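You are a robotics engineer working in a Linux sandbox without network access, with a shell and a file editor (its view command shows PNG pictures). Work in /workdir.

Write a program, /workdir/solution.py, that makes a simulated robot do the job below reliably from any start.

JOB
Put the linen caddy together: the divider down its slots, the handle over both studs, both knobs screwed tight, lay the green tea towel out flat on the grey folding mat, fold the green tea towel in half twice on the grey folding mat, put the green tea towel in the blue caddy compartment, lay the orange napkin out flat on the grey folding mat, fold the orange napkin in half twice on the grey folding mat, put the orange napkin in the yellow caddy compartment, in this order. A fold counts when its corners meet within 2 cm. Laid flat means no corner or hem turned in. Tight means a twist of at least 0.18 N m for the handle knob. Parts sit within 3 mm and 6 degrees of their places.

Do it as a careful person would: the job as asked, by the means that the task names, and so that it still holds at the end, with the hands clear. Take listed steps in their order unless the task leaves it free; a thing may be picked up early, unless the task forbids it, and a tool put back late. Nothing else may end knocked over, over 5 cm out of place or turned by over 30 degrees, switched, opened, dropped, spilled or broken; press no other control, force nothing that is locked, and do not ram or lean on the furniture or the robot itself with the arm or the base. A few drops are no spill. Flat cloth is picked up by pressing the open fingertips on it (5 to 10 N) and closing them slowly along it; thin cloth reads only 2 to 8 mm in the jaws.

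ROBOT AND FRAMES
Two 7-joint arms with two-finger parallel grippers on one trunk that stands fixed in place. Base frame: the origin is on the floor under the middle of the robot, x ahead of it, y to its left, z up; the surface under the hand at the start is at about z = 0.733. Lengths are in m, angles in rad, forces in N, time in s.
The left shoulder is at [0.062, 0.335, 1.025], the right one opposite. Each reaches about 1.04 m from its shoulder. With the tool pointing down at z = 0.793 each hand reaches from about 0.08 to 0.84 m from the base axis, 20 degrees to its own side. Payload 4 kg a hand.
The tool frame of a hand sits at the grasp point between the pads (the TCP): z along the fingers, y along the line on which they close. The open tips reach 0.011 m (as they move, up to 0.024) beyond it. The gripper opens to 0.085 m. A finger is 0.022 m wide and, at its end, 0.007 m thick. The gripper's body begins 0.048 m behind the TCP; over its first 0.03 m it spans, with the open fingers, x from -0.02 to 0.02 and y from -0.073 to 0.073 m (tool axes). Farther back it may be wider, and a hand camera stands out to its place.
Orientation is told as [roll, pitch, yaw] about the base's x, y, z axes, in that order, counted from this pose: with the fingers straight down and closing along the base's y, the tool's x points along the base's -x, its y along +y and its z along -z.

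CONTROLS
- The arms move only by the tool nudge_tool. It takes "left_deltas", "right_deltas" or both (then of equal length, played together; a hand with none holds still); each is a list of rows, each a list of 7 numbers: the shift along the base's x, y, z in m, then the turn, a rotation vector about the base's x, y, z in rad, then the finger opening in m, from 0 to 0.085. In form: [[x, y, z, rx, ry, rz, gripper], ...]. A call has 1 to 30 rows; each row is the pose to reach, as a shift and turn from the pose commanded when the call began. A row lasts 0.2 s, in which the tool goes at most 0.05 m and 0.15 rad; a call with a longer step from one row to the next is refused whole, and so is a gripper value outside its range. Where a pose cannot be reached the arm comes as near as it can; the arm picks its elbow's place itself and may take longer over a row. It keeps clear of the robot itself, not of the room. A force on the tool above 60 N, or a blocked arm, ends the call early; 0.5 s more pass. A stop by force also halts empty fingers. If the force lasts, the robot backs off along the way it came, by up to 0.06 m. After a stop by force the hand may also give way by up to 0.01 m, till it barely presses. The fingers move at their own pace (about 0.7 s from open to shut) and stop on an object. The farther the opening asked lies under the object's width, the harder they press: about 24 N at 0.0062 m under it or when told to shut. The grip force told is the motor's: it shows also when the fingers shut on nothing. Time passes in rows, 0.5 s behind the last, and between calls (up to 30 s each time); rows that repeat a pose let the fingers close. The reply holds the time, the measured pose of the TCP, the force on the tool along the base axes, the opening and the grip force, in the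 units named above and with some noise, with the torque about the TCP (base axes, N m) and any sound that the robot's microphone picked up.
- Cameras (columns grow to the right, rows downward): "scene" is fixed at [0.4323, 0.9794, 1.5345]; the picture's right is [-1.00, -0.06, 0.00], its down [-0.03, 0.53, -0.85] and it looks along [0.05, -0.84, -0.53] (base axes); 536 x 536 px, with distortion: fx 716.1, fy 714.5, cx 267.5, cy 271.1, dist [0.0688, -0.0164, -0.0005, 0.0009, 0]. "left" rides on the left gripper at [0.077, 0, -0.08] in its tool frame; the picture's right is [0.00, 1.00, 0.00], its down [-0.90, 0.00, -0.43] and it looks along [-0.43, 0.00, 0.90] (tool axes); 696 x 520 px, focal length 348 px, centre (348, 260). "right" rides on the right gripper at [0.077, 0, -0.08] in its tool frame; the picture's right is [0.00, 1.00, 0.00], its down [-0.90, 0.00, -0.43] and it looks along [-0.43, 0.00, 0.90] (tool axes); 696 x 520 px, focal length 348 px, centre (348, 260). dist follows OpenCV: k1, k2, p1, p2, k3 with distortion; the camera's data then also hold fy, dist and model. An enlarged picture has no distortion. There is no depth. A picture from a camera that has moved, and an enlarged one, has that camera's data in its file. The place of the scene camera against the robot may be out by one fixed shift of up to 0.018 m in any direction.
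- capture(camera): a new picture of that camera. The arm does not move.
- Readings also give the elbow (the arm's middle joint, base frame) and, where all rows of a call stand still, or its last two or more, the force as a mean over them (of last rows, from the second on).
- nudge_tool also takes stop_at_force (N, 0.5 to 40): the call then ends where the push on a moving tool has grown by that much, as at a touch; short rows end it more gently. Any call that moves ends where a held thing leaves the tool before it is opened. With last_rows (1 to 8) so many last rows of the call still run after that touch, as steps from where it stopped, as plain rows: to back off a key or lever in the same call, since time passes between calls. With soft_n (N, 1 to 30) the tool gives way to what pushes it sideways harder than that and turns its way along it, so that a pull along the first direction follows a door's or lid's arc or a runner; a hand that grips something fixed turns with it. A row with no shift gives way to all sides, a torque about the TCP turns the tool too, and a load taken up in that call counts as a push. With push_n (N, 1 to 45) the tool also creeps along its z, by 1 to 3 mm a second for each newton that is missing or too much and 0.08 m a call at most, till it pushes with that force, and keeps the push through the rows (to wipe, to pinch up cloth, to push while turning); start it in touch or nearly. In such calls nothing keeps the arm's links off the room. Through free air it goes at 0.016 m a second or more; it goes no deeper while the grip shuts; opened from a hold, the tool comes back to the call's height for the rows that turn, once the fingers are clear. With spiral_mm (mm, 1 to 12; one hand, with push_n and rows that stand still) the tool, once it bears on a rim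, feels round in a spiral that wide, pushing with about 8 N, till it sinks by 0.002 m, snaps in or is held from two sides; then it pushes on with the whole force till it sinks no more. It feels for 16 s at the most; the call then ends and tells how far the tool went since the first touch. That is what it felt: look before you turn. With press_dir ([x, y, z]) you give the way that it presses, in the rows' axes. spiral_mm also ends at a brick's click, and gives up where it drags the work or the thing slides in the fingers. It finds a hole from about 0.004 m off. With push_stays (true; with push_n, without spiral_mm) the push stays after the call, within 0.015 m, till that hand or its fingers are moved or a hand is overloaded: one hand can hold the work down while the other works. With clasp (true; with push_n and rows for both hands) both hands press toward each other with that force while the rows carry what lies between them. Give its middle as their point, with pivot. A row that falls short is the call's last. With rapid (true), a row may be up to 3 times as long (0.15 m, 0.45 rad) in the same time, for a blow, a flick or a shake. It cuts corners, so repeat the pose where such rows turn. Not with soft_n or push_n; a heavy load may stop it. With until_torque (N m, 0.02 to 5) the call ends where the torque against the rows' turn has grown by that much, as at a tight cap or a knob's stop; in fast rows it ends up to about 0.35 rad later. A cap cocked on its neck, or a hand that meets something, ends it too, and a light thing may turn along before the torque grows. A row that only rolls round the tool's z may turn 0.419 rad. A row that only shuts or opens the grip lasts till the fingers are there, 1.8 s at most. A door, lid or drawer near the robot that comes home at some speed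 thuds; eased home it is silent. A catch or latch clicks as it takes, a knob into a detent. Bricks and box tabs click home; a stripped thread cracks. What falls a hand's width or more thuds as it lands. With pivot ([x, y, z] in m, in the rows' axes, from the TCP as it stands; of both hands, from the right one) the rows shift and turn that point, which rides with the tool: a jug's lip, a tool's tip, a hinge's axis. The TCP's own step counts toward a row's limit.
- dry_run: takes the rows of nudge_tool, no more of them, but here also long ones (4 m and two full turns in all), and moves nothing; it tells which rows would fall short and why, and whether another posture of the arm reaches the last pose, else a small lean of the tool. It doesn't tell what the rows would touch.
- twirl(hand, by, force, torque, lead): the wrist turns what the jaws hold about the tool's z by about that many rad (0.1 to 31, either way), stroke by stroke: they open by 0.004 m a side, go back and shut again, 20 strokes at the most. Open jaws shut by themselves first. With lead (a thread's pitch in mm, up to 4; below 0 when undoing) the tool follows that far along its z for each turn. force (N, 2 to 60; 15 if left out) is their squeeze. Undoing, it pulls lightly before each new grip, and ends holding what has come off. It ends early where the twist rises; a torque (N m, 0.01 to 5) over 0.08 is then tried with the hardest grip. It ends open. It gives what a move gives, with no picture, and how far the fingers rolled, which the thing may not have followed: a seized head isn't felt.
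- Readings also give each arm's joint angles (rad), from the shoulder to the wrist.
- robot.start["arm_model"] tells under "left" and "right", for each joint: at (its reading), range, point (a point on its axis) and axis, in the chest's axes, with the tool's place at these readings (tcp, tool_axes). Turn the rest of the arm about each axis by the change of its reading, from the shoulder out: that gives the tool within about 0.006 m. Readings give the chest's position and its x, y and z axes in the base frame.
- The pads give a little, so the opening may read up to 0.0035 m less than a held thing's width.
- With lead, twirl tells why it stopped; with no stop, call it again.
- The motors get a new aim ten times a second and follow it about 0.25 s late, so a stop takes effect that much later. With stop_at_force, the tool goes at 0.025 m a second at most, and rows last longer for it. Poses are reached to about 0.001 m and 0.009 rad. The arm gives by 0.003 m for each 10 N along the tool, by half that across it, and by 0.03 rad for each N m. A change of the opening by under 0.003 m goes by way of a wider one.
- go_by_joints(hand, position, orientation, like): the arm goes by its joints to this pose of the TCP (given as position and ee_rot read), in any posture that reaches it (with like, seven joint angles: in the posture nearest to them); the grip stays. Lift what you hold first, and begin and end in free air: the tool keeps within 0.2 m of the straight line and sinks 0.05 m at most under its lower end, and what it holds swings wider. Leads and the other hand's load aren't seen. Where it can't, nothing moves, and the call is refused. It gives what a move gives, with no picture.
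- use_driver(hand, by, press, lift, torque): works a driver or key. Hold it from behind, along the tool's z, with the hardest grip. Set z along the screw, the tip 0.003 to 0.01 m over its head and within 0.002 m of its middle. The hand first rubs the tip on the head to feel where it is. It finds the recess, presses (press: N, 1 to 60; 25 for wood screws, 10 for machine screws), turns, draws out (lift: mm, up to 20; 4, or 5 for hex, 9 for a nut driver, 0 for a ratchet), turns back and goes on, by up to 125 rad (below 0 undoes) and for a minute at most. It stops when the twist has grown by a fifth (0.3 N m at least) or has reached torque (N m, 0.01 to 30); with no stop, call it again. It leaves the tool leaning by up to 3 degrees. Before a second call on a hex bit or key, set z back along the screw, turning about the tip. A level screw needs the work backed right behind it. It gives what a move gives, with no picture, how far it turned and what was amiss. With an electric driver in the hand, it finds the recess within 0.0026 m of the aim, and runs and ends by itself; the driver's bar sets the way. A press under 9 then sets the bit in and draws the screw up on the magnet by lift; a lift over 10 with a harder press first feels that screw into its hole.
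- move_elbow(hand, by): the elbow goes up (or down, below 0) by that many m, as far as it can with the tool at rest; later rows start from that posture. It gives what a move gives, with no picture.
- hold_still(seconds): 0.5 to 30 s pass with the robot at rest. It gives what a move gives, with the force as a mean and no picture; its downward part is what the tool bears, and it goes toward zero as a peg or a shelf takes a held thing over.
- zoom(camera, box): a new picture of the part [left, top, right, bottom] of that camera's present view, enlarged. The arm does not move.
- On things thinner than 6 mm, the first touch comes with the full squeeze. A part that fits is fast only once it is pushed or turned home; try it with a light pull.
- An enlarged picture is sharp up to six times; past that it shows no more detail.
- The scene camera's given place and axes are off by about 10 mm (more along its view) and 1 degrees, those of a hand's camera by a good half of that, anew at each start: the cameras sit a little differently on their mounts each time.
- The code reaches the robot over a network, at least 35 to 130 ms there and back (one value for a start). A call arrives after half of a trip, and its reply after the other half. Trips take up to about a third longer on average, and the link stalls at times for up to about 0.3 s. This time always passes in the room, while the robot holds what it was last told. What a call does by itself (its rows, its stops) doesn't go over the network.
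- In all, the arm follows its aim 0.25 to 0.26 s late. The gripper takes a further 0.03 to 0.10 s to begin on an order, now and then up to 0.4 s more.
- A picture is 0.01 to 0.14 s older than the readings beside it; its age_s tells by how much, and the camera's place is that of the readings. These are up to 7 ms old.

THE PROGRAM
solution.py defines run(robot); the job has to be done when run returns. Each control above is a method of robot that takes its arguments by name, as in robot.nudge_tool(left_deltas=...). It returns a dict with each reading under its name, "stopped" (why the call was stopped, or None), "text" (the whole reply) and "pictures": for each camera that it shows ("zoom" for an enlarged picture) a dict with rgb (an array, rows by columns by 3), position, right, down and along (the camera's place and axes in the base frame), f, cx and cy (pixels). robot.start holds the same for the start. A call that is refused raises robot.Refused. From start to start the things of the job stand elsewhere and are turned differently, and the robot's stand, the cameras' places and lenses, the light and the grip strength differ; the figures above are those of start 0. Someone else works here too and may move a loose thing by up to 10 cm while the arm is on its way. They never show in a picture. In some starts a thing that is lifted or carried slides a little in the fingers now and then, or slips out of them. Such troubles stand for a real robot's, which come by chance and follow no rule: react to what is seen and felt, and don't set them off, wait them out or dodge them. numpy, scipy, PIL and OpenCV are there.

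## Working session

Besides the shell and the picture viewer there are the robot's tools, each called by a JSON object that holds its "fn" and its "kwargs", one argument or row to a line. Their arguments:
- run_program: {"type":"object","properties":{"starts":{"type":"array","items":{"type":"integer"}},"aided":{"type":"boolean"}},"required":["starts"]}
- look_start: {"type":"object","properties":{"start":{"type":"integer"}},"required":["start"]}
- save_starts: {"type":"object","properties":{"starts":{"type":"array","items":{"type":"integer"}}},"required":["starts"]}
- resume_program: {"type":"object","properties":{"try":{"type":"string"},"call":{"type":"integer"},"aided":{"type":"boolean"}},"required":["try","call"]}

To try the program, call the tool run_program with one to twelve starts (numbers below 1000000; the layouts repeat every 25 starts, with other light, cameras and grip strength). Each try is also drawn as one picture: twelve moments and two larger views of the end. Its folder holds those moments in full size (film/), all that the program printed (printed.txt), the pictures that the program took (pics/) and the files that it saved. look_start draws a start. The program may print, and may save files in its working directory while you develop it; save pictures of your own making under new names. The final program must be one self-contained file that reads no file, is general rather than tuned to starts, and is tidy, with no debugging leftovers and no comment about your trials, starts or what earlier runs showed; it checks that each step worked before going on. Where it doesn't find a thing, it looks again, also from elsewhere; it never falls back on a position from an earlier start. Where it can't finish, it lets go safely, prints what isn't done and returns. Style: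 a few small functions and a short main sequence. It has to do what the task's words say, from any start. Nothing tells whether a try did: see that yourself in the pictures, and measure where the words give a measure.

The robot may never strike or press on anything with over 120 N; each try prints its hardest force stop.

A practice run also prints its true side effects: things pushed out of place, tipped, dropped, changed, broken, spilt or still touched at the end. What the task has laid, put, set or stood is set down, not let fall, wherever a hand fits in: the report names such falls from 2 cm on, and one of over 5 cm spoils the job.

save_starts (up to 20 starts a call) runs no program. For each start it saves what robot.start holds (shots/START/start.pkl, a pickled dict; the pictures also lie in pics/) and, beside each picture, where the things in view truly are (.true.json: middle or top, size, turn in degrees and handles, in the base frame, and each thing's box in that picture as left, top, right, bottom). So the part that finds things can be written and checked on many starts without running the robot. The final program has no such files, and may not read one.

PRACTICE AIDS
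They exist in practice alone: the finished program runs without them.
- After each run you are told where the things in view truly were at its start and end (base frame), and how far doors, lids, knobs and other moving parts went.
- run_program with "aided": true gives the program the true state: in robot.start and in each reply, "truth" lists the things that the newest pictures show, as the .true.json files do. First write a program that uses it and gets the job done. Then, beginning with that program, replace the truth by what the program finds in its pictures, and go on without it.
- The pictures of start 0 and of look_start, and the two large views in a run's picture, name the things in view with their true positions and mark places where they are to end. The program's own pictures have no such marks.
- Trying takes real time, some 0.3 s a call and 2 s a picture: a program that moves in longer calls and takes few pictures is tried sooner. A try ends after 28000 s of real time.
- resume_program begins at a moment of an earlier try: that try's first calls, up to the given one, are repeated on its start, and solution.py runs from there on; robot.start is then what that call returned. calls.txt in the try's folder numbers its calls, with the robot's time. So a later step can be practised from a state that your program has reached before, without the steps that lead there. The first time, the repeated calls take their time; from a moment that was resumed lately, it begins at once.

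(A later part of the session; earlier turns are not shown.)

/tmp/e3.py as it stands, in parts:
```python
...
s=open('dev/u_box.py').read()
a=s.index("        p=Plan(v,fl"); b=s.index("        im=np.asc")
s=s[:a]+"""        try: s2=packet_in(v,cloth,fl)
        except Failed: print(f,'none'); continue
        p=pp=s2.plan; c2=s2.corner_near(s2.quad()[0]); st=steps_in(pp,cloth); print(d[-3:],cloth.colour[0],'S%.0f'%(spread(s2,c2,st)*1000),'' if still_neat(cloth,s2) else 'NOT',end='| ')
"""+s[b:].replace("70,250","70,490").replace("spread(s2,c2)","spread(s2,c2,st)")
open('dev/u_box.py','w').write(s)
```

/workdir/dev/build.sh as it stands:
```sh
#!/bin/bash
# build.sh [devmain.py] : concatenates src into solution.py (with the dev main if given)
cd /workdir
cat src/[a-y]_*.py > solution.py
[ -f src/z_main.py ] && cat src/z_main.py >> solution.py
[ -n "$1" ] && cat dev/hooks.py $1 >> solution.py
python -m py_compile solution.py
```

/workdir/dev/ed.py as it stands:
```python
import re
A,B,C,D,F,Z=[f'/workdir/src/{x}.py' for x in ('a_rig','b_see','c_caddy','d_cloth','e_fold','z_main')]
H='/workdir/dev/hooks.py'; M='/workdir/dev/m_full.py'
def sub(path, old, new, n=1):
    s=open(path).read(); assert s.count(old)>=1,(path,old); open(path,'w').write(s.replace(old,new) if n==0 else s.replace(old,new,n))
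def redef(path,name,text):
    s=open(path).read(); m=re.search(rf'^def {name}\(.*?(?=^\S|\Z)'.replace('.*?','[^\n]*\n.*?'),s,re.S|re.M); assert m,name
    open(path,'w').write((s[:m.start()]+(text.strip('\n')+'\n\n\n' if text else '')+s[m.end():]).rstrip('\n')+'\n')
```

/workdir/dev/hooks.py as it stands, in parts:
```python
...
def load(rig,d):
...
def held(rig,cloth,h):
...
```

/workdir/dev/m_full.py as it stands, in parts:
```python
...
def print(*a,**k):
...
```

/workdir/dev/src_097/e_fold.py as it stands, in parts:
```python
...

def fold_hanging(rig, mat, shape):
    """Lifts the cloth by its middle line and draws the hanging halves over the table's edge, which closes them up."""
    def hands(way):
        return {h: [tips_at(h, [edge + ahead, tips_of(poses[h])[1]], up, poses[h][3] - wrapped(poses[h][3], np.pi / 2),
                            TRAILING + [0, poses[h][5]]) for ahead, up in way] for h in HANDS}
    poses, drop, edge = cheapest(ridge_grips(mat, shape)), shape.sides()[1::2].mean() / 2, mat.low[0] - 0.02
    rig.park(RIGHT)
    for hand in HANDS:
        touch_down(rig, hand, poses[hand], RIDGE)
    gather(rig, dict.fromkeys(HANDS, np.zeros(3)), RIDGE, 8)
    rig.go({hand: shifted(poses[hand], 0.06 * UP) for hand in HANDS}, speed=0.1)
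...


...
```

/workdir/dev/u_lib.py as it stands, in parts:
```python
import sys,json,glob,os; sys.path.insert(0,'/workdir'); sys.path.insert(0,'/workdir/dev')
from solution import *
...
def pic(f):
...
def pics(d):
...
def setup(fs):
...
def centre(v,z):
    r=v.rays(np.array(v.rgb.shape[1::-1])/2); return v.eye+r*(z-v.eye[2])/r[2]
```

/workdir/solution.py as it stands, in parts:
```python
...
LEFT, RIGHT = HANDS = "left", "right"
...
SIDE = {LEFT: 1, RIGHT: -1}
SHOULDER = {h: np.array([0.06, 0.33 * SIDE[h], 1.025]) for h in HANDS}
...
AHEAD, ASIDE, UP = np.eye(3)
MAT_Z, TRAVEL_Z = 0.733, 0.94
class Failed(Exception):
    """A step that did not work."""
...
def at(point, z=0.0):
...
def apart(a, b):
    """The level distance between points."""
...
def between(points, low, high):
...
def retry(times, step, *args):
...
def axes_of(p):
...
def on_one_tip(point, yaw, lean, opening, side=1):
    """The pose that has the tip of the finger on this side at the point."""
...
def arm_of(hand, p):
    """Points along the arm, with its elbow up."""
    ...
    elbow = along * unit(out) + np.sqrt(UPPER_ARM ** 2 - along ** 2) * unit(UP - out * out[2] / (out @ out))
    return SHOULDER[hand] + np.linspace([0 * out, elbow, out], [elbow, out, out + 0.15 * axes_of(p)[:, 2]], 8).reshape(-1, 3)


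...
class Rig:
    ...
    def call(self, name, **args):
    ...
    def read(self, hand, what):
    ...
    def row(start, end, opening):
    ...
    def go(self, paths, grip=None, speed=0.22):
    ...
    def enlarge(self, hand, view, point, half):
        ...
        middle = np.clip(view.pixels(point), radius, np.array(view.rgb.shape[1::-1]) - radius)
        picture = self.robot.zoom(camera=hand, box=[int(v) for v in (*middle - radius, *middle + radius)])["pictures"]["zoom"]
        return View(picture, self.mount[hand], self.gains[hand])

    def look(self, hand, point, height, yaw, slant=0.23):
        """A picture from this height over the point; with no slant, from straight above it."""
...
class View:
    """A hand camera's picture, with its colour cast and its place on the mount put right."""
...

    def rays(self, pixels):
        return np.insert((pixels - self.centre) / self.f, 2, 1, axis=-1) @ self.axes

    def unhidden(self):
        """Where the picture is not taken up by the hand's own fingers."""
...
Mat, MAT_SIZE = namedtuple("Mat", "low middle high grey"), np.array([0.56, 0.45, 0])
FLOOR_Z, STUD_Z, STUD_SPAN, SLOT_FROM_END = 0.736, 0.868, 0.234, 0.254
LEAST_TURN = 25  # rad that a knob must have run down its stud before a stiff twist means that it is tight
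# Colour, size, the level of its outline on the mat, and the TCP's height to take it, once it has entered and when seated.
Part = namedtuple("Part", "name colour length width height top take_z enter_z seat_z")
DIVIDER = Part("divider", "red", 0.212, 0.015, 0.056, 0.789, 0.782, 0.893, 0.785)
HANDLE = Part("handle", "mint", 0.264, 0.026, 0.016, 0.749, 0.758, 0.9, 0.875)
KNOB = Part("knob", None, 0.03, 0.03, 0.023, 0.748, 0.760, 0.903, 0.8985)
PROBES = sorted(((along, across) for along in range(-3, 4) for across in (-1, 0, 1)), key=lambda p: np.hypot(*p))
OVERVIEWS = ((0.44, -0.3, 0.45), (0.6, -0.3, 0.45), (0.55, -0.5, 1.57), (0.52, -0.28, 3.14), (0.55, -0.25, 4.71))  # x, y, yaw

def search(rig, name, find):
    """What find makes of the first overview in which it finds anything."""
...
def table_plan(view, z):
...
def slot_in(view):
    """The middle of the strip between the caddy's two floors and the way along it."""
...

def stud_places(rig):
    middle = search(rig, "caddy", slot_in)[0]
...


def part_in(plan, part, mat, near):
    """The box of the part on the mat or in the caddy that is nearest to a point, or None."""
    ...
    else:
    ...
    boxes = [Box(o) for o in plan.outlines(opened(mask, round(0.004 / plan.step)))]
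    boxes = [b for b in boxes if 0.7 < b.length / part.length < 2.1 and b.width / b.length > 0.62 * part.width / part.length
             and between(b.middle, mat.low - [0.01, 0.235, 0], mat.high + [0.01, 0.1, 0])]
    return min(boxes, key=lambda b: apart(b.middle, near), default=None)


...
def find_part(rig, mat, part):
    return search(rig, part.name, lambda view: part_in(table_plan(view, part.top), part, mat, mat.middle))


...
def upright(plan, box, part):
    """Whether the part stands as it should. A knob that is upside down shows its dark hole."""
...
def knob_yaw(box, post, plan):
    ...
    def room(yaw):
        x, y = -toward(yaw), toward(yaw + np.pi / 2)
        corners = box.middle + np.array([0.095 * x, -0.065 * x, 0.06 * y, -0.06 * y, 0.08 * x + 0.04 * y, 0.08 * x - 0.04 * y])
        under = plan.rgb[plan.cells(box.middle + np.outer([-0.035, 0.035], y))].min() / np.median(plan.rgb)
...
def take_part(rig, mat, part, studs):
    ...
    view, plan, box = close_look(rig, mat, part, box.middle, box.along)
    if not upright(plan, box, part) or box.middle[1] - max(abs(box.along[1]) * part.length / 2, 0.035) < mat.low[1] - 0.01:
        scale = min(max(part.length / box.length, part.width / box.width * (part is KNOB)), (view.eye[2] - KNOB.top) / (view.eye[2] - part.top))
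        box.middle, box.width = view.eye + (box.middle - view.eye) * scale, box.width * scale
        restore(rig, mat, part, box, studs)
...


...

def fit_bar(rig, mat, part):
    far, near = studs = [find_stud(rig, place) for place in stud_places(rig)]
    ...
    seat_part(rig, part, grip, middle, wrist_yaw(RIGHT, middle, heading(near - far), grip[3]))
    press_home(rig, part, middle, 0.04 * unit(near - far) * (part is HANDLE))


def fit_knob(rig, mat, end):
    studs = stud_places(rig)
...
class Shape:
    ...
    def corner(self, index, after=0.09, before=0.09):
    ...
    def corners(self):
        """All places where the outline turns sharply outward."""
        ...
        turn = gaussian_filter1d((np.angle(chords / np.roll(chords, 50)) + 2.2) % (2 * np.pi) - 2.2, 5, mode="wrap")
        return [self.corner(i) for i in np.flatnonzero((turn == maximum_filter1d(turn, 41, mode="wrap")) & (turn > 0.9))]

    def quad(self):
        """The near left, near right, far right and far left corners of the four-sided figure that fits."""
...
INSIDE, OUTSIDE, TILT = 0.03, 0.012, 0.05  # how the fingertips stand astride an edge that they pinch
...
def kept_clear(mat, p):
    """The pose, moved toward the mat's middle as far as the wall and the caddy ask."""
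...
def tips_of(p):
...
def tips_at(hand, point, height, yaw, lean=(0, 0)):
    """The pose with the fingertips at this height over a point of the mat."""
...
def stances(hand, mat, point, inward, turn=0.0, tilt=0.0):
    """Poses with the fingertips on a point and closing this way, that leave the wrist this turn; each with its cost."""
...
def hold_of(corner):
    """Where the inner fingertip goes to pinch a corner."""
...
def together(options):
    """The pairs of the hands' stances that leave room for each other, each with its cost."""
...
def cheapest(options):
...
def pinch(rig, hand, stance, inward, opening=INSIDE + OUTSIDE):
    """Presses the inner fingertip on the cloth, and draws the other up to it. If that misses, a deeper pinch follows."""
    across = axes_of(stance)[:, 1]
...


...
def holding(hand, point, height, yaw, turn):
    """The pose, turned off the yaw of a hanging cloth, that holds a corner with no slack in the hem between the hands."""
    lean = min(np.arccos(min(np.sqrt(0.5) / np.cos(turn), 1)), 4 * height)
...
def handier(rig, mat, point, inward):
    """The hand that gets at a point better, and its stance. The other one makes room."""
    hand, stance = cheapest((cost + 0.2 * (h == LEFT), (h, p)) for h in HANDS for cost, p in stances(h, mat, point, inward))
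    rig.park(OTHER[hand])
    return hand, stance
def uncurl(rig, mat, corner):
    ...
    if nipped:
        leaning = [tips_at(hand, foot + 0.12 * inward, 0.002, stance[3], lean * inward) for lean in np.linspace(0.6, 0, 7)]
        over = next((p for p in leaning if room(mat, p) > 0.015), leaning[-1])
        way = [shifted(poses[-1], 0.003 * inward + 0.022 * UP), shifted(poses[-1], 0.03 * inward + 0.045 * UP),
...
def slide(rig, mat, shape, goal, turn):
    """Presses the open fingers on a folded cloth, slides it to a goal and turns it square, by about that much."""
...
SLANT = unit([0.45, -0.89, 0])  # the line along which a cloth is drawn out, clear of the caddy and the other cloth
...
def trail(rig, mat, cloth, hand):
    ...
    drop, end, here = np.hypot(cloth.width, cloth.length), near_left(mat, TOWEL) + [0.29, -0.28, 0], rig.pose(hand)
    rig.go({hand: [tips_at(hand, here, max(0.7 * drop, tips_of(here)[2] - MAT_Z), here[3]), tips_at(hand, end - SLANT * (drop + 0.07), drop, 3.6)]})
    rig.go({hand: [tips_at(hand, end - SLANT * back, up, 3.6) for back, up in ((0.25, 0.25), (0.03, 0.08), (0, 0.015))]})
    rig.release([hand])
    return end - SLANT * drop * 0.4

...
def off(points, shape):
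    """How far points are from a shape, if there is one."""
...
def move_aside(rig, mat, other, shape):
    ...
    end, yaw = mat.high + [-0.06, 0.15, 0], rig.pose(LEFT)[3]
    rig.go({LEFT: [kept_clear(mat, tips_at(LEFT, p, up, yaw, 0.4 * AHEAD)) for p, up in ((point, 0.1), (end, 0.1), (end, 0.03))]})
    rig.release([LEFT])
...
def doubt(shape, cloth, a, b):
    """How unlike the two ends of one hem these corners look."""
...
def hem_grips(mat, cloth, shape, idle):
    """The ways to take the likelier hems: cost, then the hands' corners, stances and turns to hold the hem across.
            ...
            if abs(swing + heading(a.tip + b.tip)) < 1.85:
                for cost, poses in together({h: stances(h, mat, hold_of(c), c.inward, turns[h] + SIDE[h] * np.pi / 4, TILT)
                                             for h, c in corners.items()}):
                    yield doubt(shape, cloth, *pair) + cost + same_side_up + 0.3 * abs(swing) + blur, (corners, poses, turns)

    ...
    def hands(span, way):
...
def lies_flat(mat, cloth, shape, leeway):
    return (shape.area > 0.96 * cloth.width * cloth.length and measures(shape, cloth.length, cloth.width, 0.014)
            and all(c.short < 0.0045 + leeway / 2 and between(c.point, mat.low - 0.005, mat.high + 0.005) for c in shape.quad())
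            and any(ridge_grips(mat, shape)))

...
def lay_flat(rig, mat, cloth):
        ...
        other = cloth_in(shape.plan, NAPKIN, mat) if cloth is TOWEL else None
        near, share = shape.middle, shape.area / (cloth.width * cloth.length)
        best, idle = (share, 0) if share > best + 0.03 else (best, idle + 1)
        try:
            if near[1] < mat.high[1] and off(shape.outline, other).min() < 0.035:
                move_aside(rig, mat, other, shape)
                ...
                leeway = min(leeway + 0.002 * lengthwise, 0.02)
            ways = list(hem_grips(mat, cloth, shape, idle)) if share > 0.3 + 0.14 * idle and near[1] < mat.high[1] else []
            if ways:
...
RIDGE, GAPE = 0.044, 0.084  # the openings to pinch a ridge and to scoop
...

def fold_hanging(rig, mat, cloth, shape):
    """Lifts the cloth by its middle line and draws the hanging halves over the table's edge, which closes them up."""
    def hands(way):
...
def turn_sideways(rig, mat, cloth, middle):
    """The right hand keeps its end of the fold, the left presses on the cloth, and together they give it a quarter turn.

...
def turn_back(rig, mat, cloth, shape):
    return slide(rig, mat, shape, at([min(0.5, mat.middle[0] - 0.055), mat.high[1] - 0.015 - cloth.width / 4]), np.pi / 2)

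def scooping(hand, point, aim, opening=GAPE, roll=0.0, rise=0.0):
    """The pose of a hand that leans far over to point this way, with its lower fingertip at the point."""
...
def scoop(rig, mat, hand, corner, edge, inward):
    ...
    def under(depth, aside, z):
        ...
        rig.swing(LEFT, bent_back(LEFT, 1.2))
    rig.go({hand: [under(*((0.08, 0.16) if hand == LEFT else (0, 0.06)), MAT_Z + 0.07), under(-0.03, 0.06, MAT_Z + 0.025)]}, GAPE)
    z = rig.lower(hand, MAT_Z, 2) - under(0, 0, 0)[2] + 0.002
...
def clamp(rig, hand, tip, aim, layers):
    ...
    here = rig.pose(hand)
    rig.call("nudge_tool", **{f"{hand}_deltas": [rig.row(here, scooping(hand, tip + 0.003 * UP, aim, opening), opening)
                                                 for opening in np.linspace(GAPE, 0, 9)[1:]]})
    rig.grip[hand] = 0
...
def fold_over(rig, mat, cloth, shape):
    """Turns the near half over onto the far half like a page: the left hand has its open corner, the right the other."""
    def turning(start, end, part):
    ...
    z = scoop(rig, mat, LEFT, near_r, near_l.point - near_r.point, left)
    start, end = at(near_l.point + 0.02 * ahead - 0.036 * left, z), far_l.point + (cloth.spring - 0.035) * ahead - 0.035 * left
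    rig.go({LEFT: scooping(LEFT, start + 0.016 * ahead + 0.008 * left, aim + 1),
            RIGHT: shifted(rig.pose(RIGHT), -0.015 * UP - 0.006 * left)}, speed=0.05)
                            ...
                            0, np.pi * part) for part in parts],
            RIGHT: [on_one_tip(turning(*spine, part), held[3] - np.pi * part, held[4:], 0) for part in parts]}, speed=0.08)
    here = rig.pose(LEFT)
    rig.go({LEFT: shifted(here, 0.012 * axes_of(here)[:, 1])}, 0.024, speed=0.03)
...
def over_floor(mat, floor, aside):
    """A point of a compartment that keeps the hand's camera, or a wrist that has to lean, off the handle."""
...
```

```bash
cd /workdir && cp solution.py /tmp/before.py && cat > /tmp/e5.py <<'E'
import sys; sys.path.insert(0,'/workdir/dev')
from ed import *
# wrapping only
sub(A,'''    return SHOULDER[hand] + np.linspace([0 * out, elbow, out], [elbow, out, out + 0.15 * axes_of(p)[:, 2]], 8).reshape(-1, 3)''',
'''    joints = SHOULDER[hand] + [0 * out, elbow, out, out + 0.15 * axes_of(p)[:, 2]]
    return np.linspace(joints[:-1], joints[1:], 8).reshape(-1, 3)''')
sub(A,'''        picture = self.robot.zoom(camera=hand, box=[int(v) for v in (*middle - radius, *middle + radius)])["pictures"]["zoom"]
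        return View(picture, self.mount[hand], self.gains[hand])''','''        box = [int(v) for v in (*middle - radius, *middle + radius)]
        return View(self.robot.zoom(camera=hand, box=box)["pictures"]["zoom"], self.mount[hand], self.gains[hand])''')
sub(C,"# Colour, size, the level of its outline on the mat, and the TCP's height to take it, once it has entered and when seated.",
"# Colour, size, the level of its outline on the mat, and the TCP's height to take it, once entered and when seated.")
sub(C,'''OVERVIEWS = ((0.44, -0.3, 0.45), (0.6, -0.3, 0.45), (0.55, -0.5, 1.57), (0.52, -0.28, 3.14), (0.55, -0.25, 4.71))  # x, y, yaw''',
'''# The x, y and yaw of the views that cover the table.
OVERVIEWS = ((0.44, -0.3, 0.45), (0.6, -0.3, 0.45), (0.55, -0.5, 1.57), (0.52, -0.28, 3.14), (0.55, -0.25, 4.71))''')
sub(C,'''    return search(rig, part.name, lambda view: part_in(table_plan(view, part.top), part, mat, mat.middle))''','''    return search(rig, part.name, lambda view: part_in(table_plan(view, part.top), part, mat, mat.middle))''')
sub(C,'''    boxes = [b for b in boxes if 0.7 < b.length / part.length < 2.1 and b.width / b.length > 0.62 * part.width / part.length
''','''    boxes = [b for b in boxes if 0.7 < b.length / part.length < 2.1
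             and b.width / b.length > 0.62 * part.width / part.length
''')
sub(C,'''        corners = box.middle + np.array([0.095 * x, -0.065 * x, 0.06 * y, -0.06 * y, 0.08 * x + 0.04 * y, 0.08 * x - 0.04 * y])''',
'''        corners = box.middle + [0.095 * x, -0.065 * x, 0.06 * y, -0.06 * y, 0.08 * x + 0.04 * y, 0.08 * x - 0.04 * y]''')
sub(C,'''    if not upright(plan, box, part) or box.middle[1] - max(abs(box.along[1]) * part.length / 2, 0.035) < mat.low[1] - 0.01:
        scale = min(max(part.length / box.length, part.width / box.width * (part is KNOB)), (view.eye[2] - KNOB.top) / (view.eye[2] - part.top))
''','''    at_caddy = box.middle[1] - max(abs(box.along[1]) * part.length / 2, 0.035) < mat.low[1] - 0.01
    if at_caddy or not upright(plan, box, part):
        scale = min(max(part.length / box.length, part.width / box.width * (part is KNOB)),
                    (view.eye[2] - KNOB.top) / (view.eye[2] - part.top))  # what seems too large lies higher
''')
sub(D,'''        return [self.corner(i) for i in np.flatnonzero((turn == maximum_filter1d(turn, 41, mode="wrap")) & (turn > 0.9))]''',
'''        sharpest = (turn == maximum_filter1d(turn, 41, mode="wrap")) & (turn > 0.9)
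        return [self.corner(index) for index in np.flatnonzero(sharpest)]''')
sub(D,'Presses the inner fingertip on the cloth, and draws the other up to it. If that misses, a deeper pinch follows.','Presses the inner fingertip on the cloth and draws the other up to it. After a miss, it pinches deeper.')
sub(D,'The pose, turned off the yaw of a hanging cloth, that holds a corner with no slack in the hem between the hands.','The pose, turned off the yaw of a hanging cloth, that holds a corner with no slack between the hands.')
sub(D,'''    hand, stance = cheapest((cost + 0.2 * (h == LEFT), (h, p)) for h in HANDS for cost, p in stances(h, mat, point, inward))''',
'''    hand, stance = cheapest((cost + 0.2 * (h == LEFT), (h, p))
                            for h in HANDS for cost, p in stances(h, mat, point, inward))''')
sub(D,'''        leaning = [tips_at(hand, foot + 0.12 * inward, 0.002, stance[3], lean * inward) for lean in np.linspace(0.6, 0, 7)]''',
'''        leaning = [tips_at(hand, foot + 0.12 * inward, 0.002, stance[3], lean * inward)
                   for lean in np.linspace(0.6, 0, 7)]''')
sub(D,'''    rig.go({hand: [tips_at(hand, here, max(0.7 * drop, tips_of(here)[2] - MAT_Z), here[3]), tips_at(hand, end - SLANT * (drop + 0.07), drop, 3.6)]})
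    rig.go({hand: [tips_at(hand, end - SLANT * back, up, 3.6) for back, up in ((0.25, 0.25), (0.03, 0.08), (0, 0.015))]})''',
'''    rig.go({hand: [tips_at(hand, here, max(0.7 * drop, tips_of(here)[2] - MAT_Z), here[3]),
                   tips_at(hand, end - SLANT * (drop + 0.07), drop, 3.6)]})
    way = ((0.25, 0.25), (0.03, 0.08), (0, 0.015))
    rig.go({hand: [tips_at(hand, end - SLANT * back, up, 3.6) for back, up in way]})''')
sub(D,'''    rig.go({LEFT: [kept_clear(mat, tips_at(LEFT, p, up, yaw, 0.4 * AHEAD)) for p, up in ((point, 0.1), (end, 0.1), (end, 0.03))]})''',
'''    way = ((point, 0.1), (end, 0.1), (end, 0.03))
    rig.go({LEFT: [kept_clear(mat, tips_at(LEFT, p, up, yaw, 0.4 * AHEAD)) for p, up in way]})''')
sub(D,'''                for cost, poses in together({h: stances(h, mat, hold_of(c), c.inward, turns[h] + SIDE[h] * np.pi / 4, TILT)
                                             for h, c in corners.items()}):
                    yield doubt(shape, cloth, *pair) + cost + same_side_up + 0.3 * abs(swing) + blur, (corners, poses, turns)''',
'''                options = {h: stances(h, mat, hold_of(c), c.inward, turns[h] + SIDE[h] * np.pi / 4, TILT)
                           for h, c in corners.items()}
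                risk = doubt(shape, cloth, *pair) + same_side_up + 0.3 * abs(swing) + blur
                for cost, poses in together(options):
                    yield risk + cost, (corners, poses, turns)''')
sub(D,'''            and all(c.short < 0.0045 + leeway / 2 and between(c.point, mat.low - 0.005, mat.high + 0.005) for c in shape.quad())''',
'''            and all(c.short < 0.0045 + leeway / 2 and between(c.point, mat.low - 0.005, mat.high + 0.005)
                    for c in shape.quad())''')
sub(D,'''            ways = list(hem_grips(mat, cloth, shape, idle)) if share > 0.3 + 0.14 * idle and near[1] < mat.high[1] else []''',
'''            ways = list(hem_grips(mat, cloth, shape, idle)) if on_mat and share > 0.3 + 0.14 * idle else []''')
sub(D,'''        near, share = shape.middle, shape.area / (cloth.width * cloth.length)
''','''        near, share, on_mat = shape.middle, shape.area / (cloth.width * cloth.length), shape.middle[1] < mat.high[1]
''')
sub(D,"if near[1] < mat.high[1] and off(","if on_mat and off(")
sub(F,'The right hand keeps its end of the fold, the left presses on the cloth, and together they give it a quarter turn.','The right hand keeps its end of the fold, the left presses on the cloth, and they give it a quarter turn.')
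sub(F,'''    return slide(rig, mat, shape, at([min(0.5, mat.middle[0] - 0.055), mat.high[1] - 0.015 - cloth.width / 4]), np.pi / 2)''',
'''    goal = at([min(0.5, mat.middle[0] - 0.055), mat.high[1] - 0.015 - cloth.width / 4])
    return slide(rig, mat, shape, goal, np.pi / 2)''')
sub(F,'''    rig.go({hand: [under(*((0.08, 0.16) if hand == LEFT else (0, 0.06)), MAT_Z + 0.07), under(-0.03, 0.06, MAT_Z + 0.025)]}, GAPE)''',
'''    approach = (0.08, 0.16) if hand == LEFT else (0, 0.06)
    rig.go({hand: [under(*approach, MAT_Z + 0.07), under(-0.03, 0.06, MAT_Z + 0.025)]}, GAPE)''')
sub(F,'''    rig.call("nudge_tool", **{f"{hand}_deltas": [rig.row(here, scooping(hand, tip + 0.003 * UP, aim, opening), opening)
                                                 for opening in np.linspace(GAPE, 0, 9)[1:]]})''','''    rows = [rig.row(here, scooping(hand, tip + 0.003 * UP, aim, o), o) for o in np.linspace(GAPE, 0, 9)[1:]]
    rig.call("nudge_tool", **{f"{hand}_deltas": rows})''')
sub(F,'Turns the near half over onto the far half like a page: the left hand has its open corner, the right the other.','Turns the near half onto the far half like a page: the left hand has its open corner, the right the other.')
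sub(F,'''    start, end = at(near_l.point + 0.02 * ahead - 0.036 * left, z), far_l.point + (cloth.spring - 0.035) * ahead - 0.035 * left
''','''    start = at(near_l.point + 0.02 * ahead - 0.036 * left, z)
    end = far_l.point + (cloth.spring - 0.035) * ahead - 0.035 * left
''')
sub(F,'''            RIGHT: [on_one_tip(turning(*spine, part), held[3] - np.pi * part, held[4:], 0) for part in parts]}, speed=0.08)''',
'''            RIGHT: [on_one_tip(turning(*spine, part), held[3] - np.pi * part, held[4:], 0) for part in parts]},
           speed=0.08)''')
# the divider's visual check
redef(C,'stud_places','''def find_slot(rig):
    """A view from over the caddy, and the slot's middle and way in it."""
    view = rig.look(RIGHT, search(rig, "caddy", slot_in)[0], 0.38, 0.5 * np.pi, 0.17)
    slot = slot_in(view)
    if slot is None:
        raise Failed("the caddy is not where it was seen")
    return view, *slot


def stud_places(rig):
    _, middle, along = find_slot(rig)
    return [middle + along * STUD_SPAN * end for end in (-0.5, 0.5)]
''')
sub(C,'''def fit_bar(''','''def check_divider(rig, mat):
    view, middle, along = find_slot(rig)
    box = part_in(table_plan(view, DIVIDER.top), DIVIDER, mat, middle)
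    if box is None or abs(np.cross(box.middle - middle, along)[2]) > 0.012:
        raise Failed("the divider is not in its slots")


def fit_bar(''')
sub(C,'''(part is HANDLE))
''','''(part is HANDLE))
    if part is DIVIDER:
        retry(2, check_divider, rig, mat)
''')
E
python /tmp/e5.py && dev/build.sh && awk 'length>120 {print FILENAME": "FNR": "length}' src/*.py
cat > /tmp/d.py <<'E'
import sys; sys.path.insert(0,'/workdir/dev')
from u_lib import *
for d in sorted(glob.glob('/workdir/runs/12[45]_start*')):
    fs=pics(d); mat,g=setup(fs); out=[]
    for f in fs[:60]:
        e=json.load(open(f[:-4]+'.json'))['position']
        if 'right' in f and e[1]<mat.low[1]-0.05 and 1.10<e[2]<1.13:
            v=View(pic(f),np.zeros(6),g); s=slot_in(v)
            if s is None: continue
            box=part_in(table_plan(v,DIVIDER.top),DIVIDER,mat,s[0])
            out.append(None if box is None else (round(np.cross(box.middle-s[0],s[1])[2]*1000),round(box.length*1000),round(box.width*1000)))
    print(d[-3:],out[:3],end=' | ')
E
python /tmp/d.py
```

```text
151 [(-160, 258, 36), (-5, 206, 14), None] | 152 [(103, 235, 22), (-7, 206, 16), None] | 154 [(41, 247, 17), (-4, 212, 16), None] | 155 [(-103, 214, 90), (-104, 217, 88), (-2, 212, 17)] | 160 [(148, 247, 29), (1, 210, 14), None] | 161 [(-166, 231, 51), (1, 214, 15), None] | 164 [(67, 250, 18), (-3, 212, 14), None] | 166 [(74, 234, 24), (-6, 206, 14), None] | 168 [(103, 248, 24), (0, 210, 14), (-2, 210, 15)] | 171 [(-73, 209, 74), (-1, 210, 14), None] | 172 [(-4, 230, 67), (4, 218, 16), None] | 173 [(138, 209, 66), (95, 187, 58), (-98, 208, 90)] | 200 [(65, 247, 18), (4, 216, 16), None] | 201 [(-161, 260, 34), (-4, 208, 16), None] | 202 [(96, 188, 22), (-4, 210, 16), None] | 203 [(50, 250, 22), (-3, 208, 16), None] | 204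 [(38, 239, 17), (-3, 208, 14), None] | 205 [(-103, 203, 85), (-12, 204, 12), None] | 206 [(83, 199, 59), (105, 193, 58), (-113, 210, 96)] | 207 [(52, 241, 17), (50, 240, 18), (-3, 210, 14)] | 208 [(-95, 191, 65), (5, 218, 16), (6, 220, 16)] | 209 [(149, 266, 18), (-4, 212, 16), None] | 210 [(152, 171, 29), (-5, 210, 16), None] | 211 [(-171, 192, 46), (-11, 204, 14), None] | 
```

```bash
cd /workdir && python - <<'E'
import sys; sys.path.insert(0,'/workdir/dev')
from ed import *
sub(C,"abs(np.cross(box.middle - middle, along)[2]) > 0.012","apart(box.middle, middle) > 0.02")
sub(C,"    view, middle, along = find_slot(rig)\n    box","    view, middle, _ = find_slot(rig)\n    box")
sub('/tmp/d.py',"(round(np.cross(box.middle-s[0],s[1])[2]*1000),round(box.length*1000),round(box.width*1000))","round(apart(box.middle,s[0])*1000)")
E
dev/build.sh; python /tmp/d.py; echo
python - <<'E'
import ast,re,sys,importlib.util,numpy as np
src=open('/workdir/solution.py').read(); t=ast.parse(src)
names=[n.name for n in ast.walk(t) if isinstance(n,(ast.FunctionDef,ast.ClassDef))]+[x.id for n in t.body if isinstance(n,ast.Assign) for tt in n.targets for x in ast.walk(tt) if isinstance(x,ast.Name)]+[a.asname or a.name for n in t.body if isinstance(n,(ast.Import,ast.ImportFrom)) for a in n.names]
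print('unused',[n for n in set(names) if len(re.findall(rf'\b{n}\b',src))<2])
import builtins,symtable
def walk(s):
    for c in s.get_children():
        for y in c.get_symbols():
            if y.is_global() and y.get_name() not in names and not hasattr(builtins,y.get_name()): print('undefined',c.get_name(),y.get_name())
        walk(c)
walk(symtable.symtable(src,'s','exec'))
for f in ast.walk(t):
    if isinstance(f,ast.FunctionDef):
        loads={n.id for n in ast.walk(f) if isinstance(n,ast.Name) and isinstance(n.ctx,ast.Load)}
        st={n.id for n in ast.walk(f) if isinstance(n,ast.Name) and isinstance(n.ctx,ast.Store)}|{a.arg for a in f.args.args}
        if st-loads-{'_','self'}: print('unused local',f.name,st-loads-{'_','self'})
sys.path[:0]=['/workdir','/tmp']; import solution as a, before as b
p=np.array([.5,-.2,.8,3,.1,.2]); print(np.abs(a.arm_of('right',p)-b.arm_of('right',p)).max())
m=a.Mat(None,np.array([.65,0,0]),None,None)
for x in (.529,.772):
    class Fl: middle=np.array([x,-.545,.736])
    print(a.over_floor(m,Fl,-0.044))
m=a.Mat(None,np.array([.55,0,0]),None,None)
class Fl: middle=np.array([.672,-.645,.736])
print(a.over_floor(m,Fl,-0.044))
E
sed -n '/^def put_away/,/^def stand_clear/p' solution.py
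```

```text
151 [439, 5, None] | 152 [239, 7, None] | 154 [277, 4, None] | 155 [448, 443, 2] | 160 [333, 2, None] | 161 [467, 2, None] | 164 [326, 3, None] | 166 [266, 6, None] | 168 [286, 1, 2] | 171 [334, 1, None] | 172 [339, 4, None] | 173 [283, 229, 437] | 200 [256, 4, None] | 201 [442, 4, None] | 202 [219, 4, None] | 203 [324, 3, None] | 204 [268, 4, None] | 205 [424, 12, None] | 206 [272, 259, 470] | 207 [259, 255, 3] | 208 [288, 6, 6] | 209 [381, 4, None] | 210 [377, 5, None] | 211 [457, 11, None] | 
unused ['rays']
unused local fold_hanging {'cloth'}
2.220446049250313e-16
[ 0.517 -0.589  0.736]
[ 0.78402165 -0.589       0.736     ]
[ 0.675 -0.689  0.736]
def put_away(rig, mat, cloth):
    """Lays the cloth out, folds it twice and stows it. If that does not come out well, it is opened up again."""
    shape = lay_flat(rig, mat, cloth)
    shape = sized(turn_sideways(rig, mat, cloth, fold_hanging(rig, mat, cloth, shape)), cloth.width, cloth.length / 2)
    shape = find_cloth(rig, mat, cloth, fold_over(rig, mat, cloth, shape))
    shape = find_cloth(rig, mat, cloth, turn_back(rig, mat, cloth, shape))
    if not neat(rig, mat, cloth, shape):
        draw_out(rig, mat, cloth, shape.quad()[0].tip + 0.055 * shape.quad()[0].inward)
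        raise Failed(f"the corners of the {cloth.name} do not meet")
    floor = find_floor(rig, cloth)
    try:
        stow(rig, mat, shape, floor)
    except Failed as trouble:
        print(f"Trying again: {trouble}.")
        set_down(rig, mat, cloth)
        rig.park(RIGHT)
    shape = packet_in(rig.look(RIGHT, floor.middle, 0.33, 0.5 * np.pi, 0.25), cloth, floor)
    if not still_neat(cloth, shape):
        retry(3, take_out, rig, mat, cloth, floor, shape)
        raise Failed(f"the {cloth.name} did not stay neatly folded")


def stand_clear(rig):
```

```bash
cd /workdir && python - <<'E'
import sys; sys.path.insert(0,'/workdir/dev')
from ed import *
sub(B,'''    def rays(self, pixels):
        return np.insert((pixels - self.centre) / self.f, 2, 1, axis=-1) @ self.axes

''','')
sub('/workdir/dev/u_lib.py',"r=v.rays(np.array(v.rgb.shape[1::-1])/2)","r=np.r_[(np.array(v.rgb.shape[1::-1])/2-v.centre)/v.f,1]@v.axes")
sub(F,"def fold_hanging(rig, mat, cloth, shape)","def fold_hanging(rig, mat, shape)")
sub(Z,"fold_hanging(rig, mat, cloth, shape)","fold_hanging(rig, mat, shape)")
E
dev/build.sh && cp -r src dev/src_126 && wc solution.py
```

```text
 1609 10210 78440 solution.py
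```

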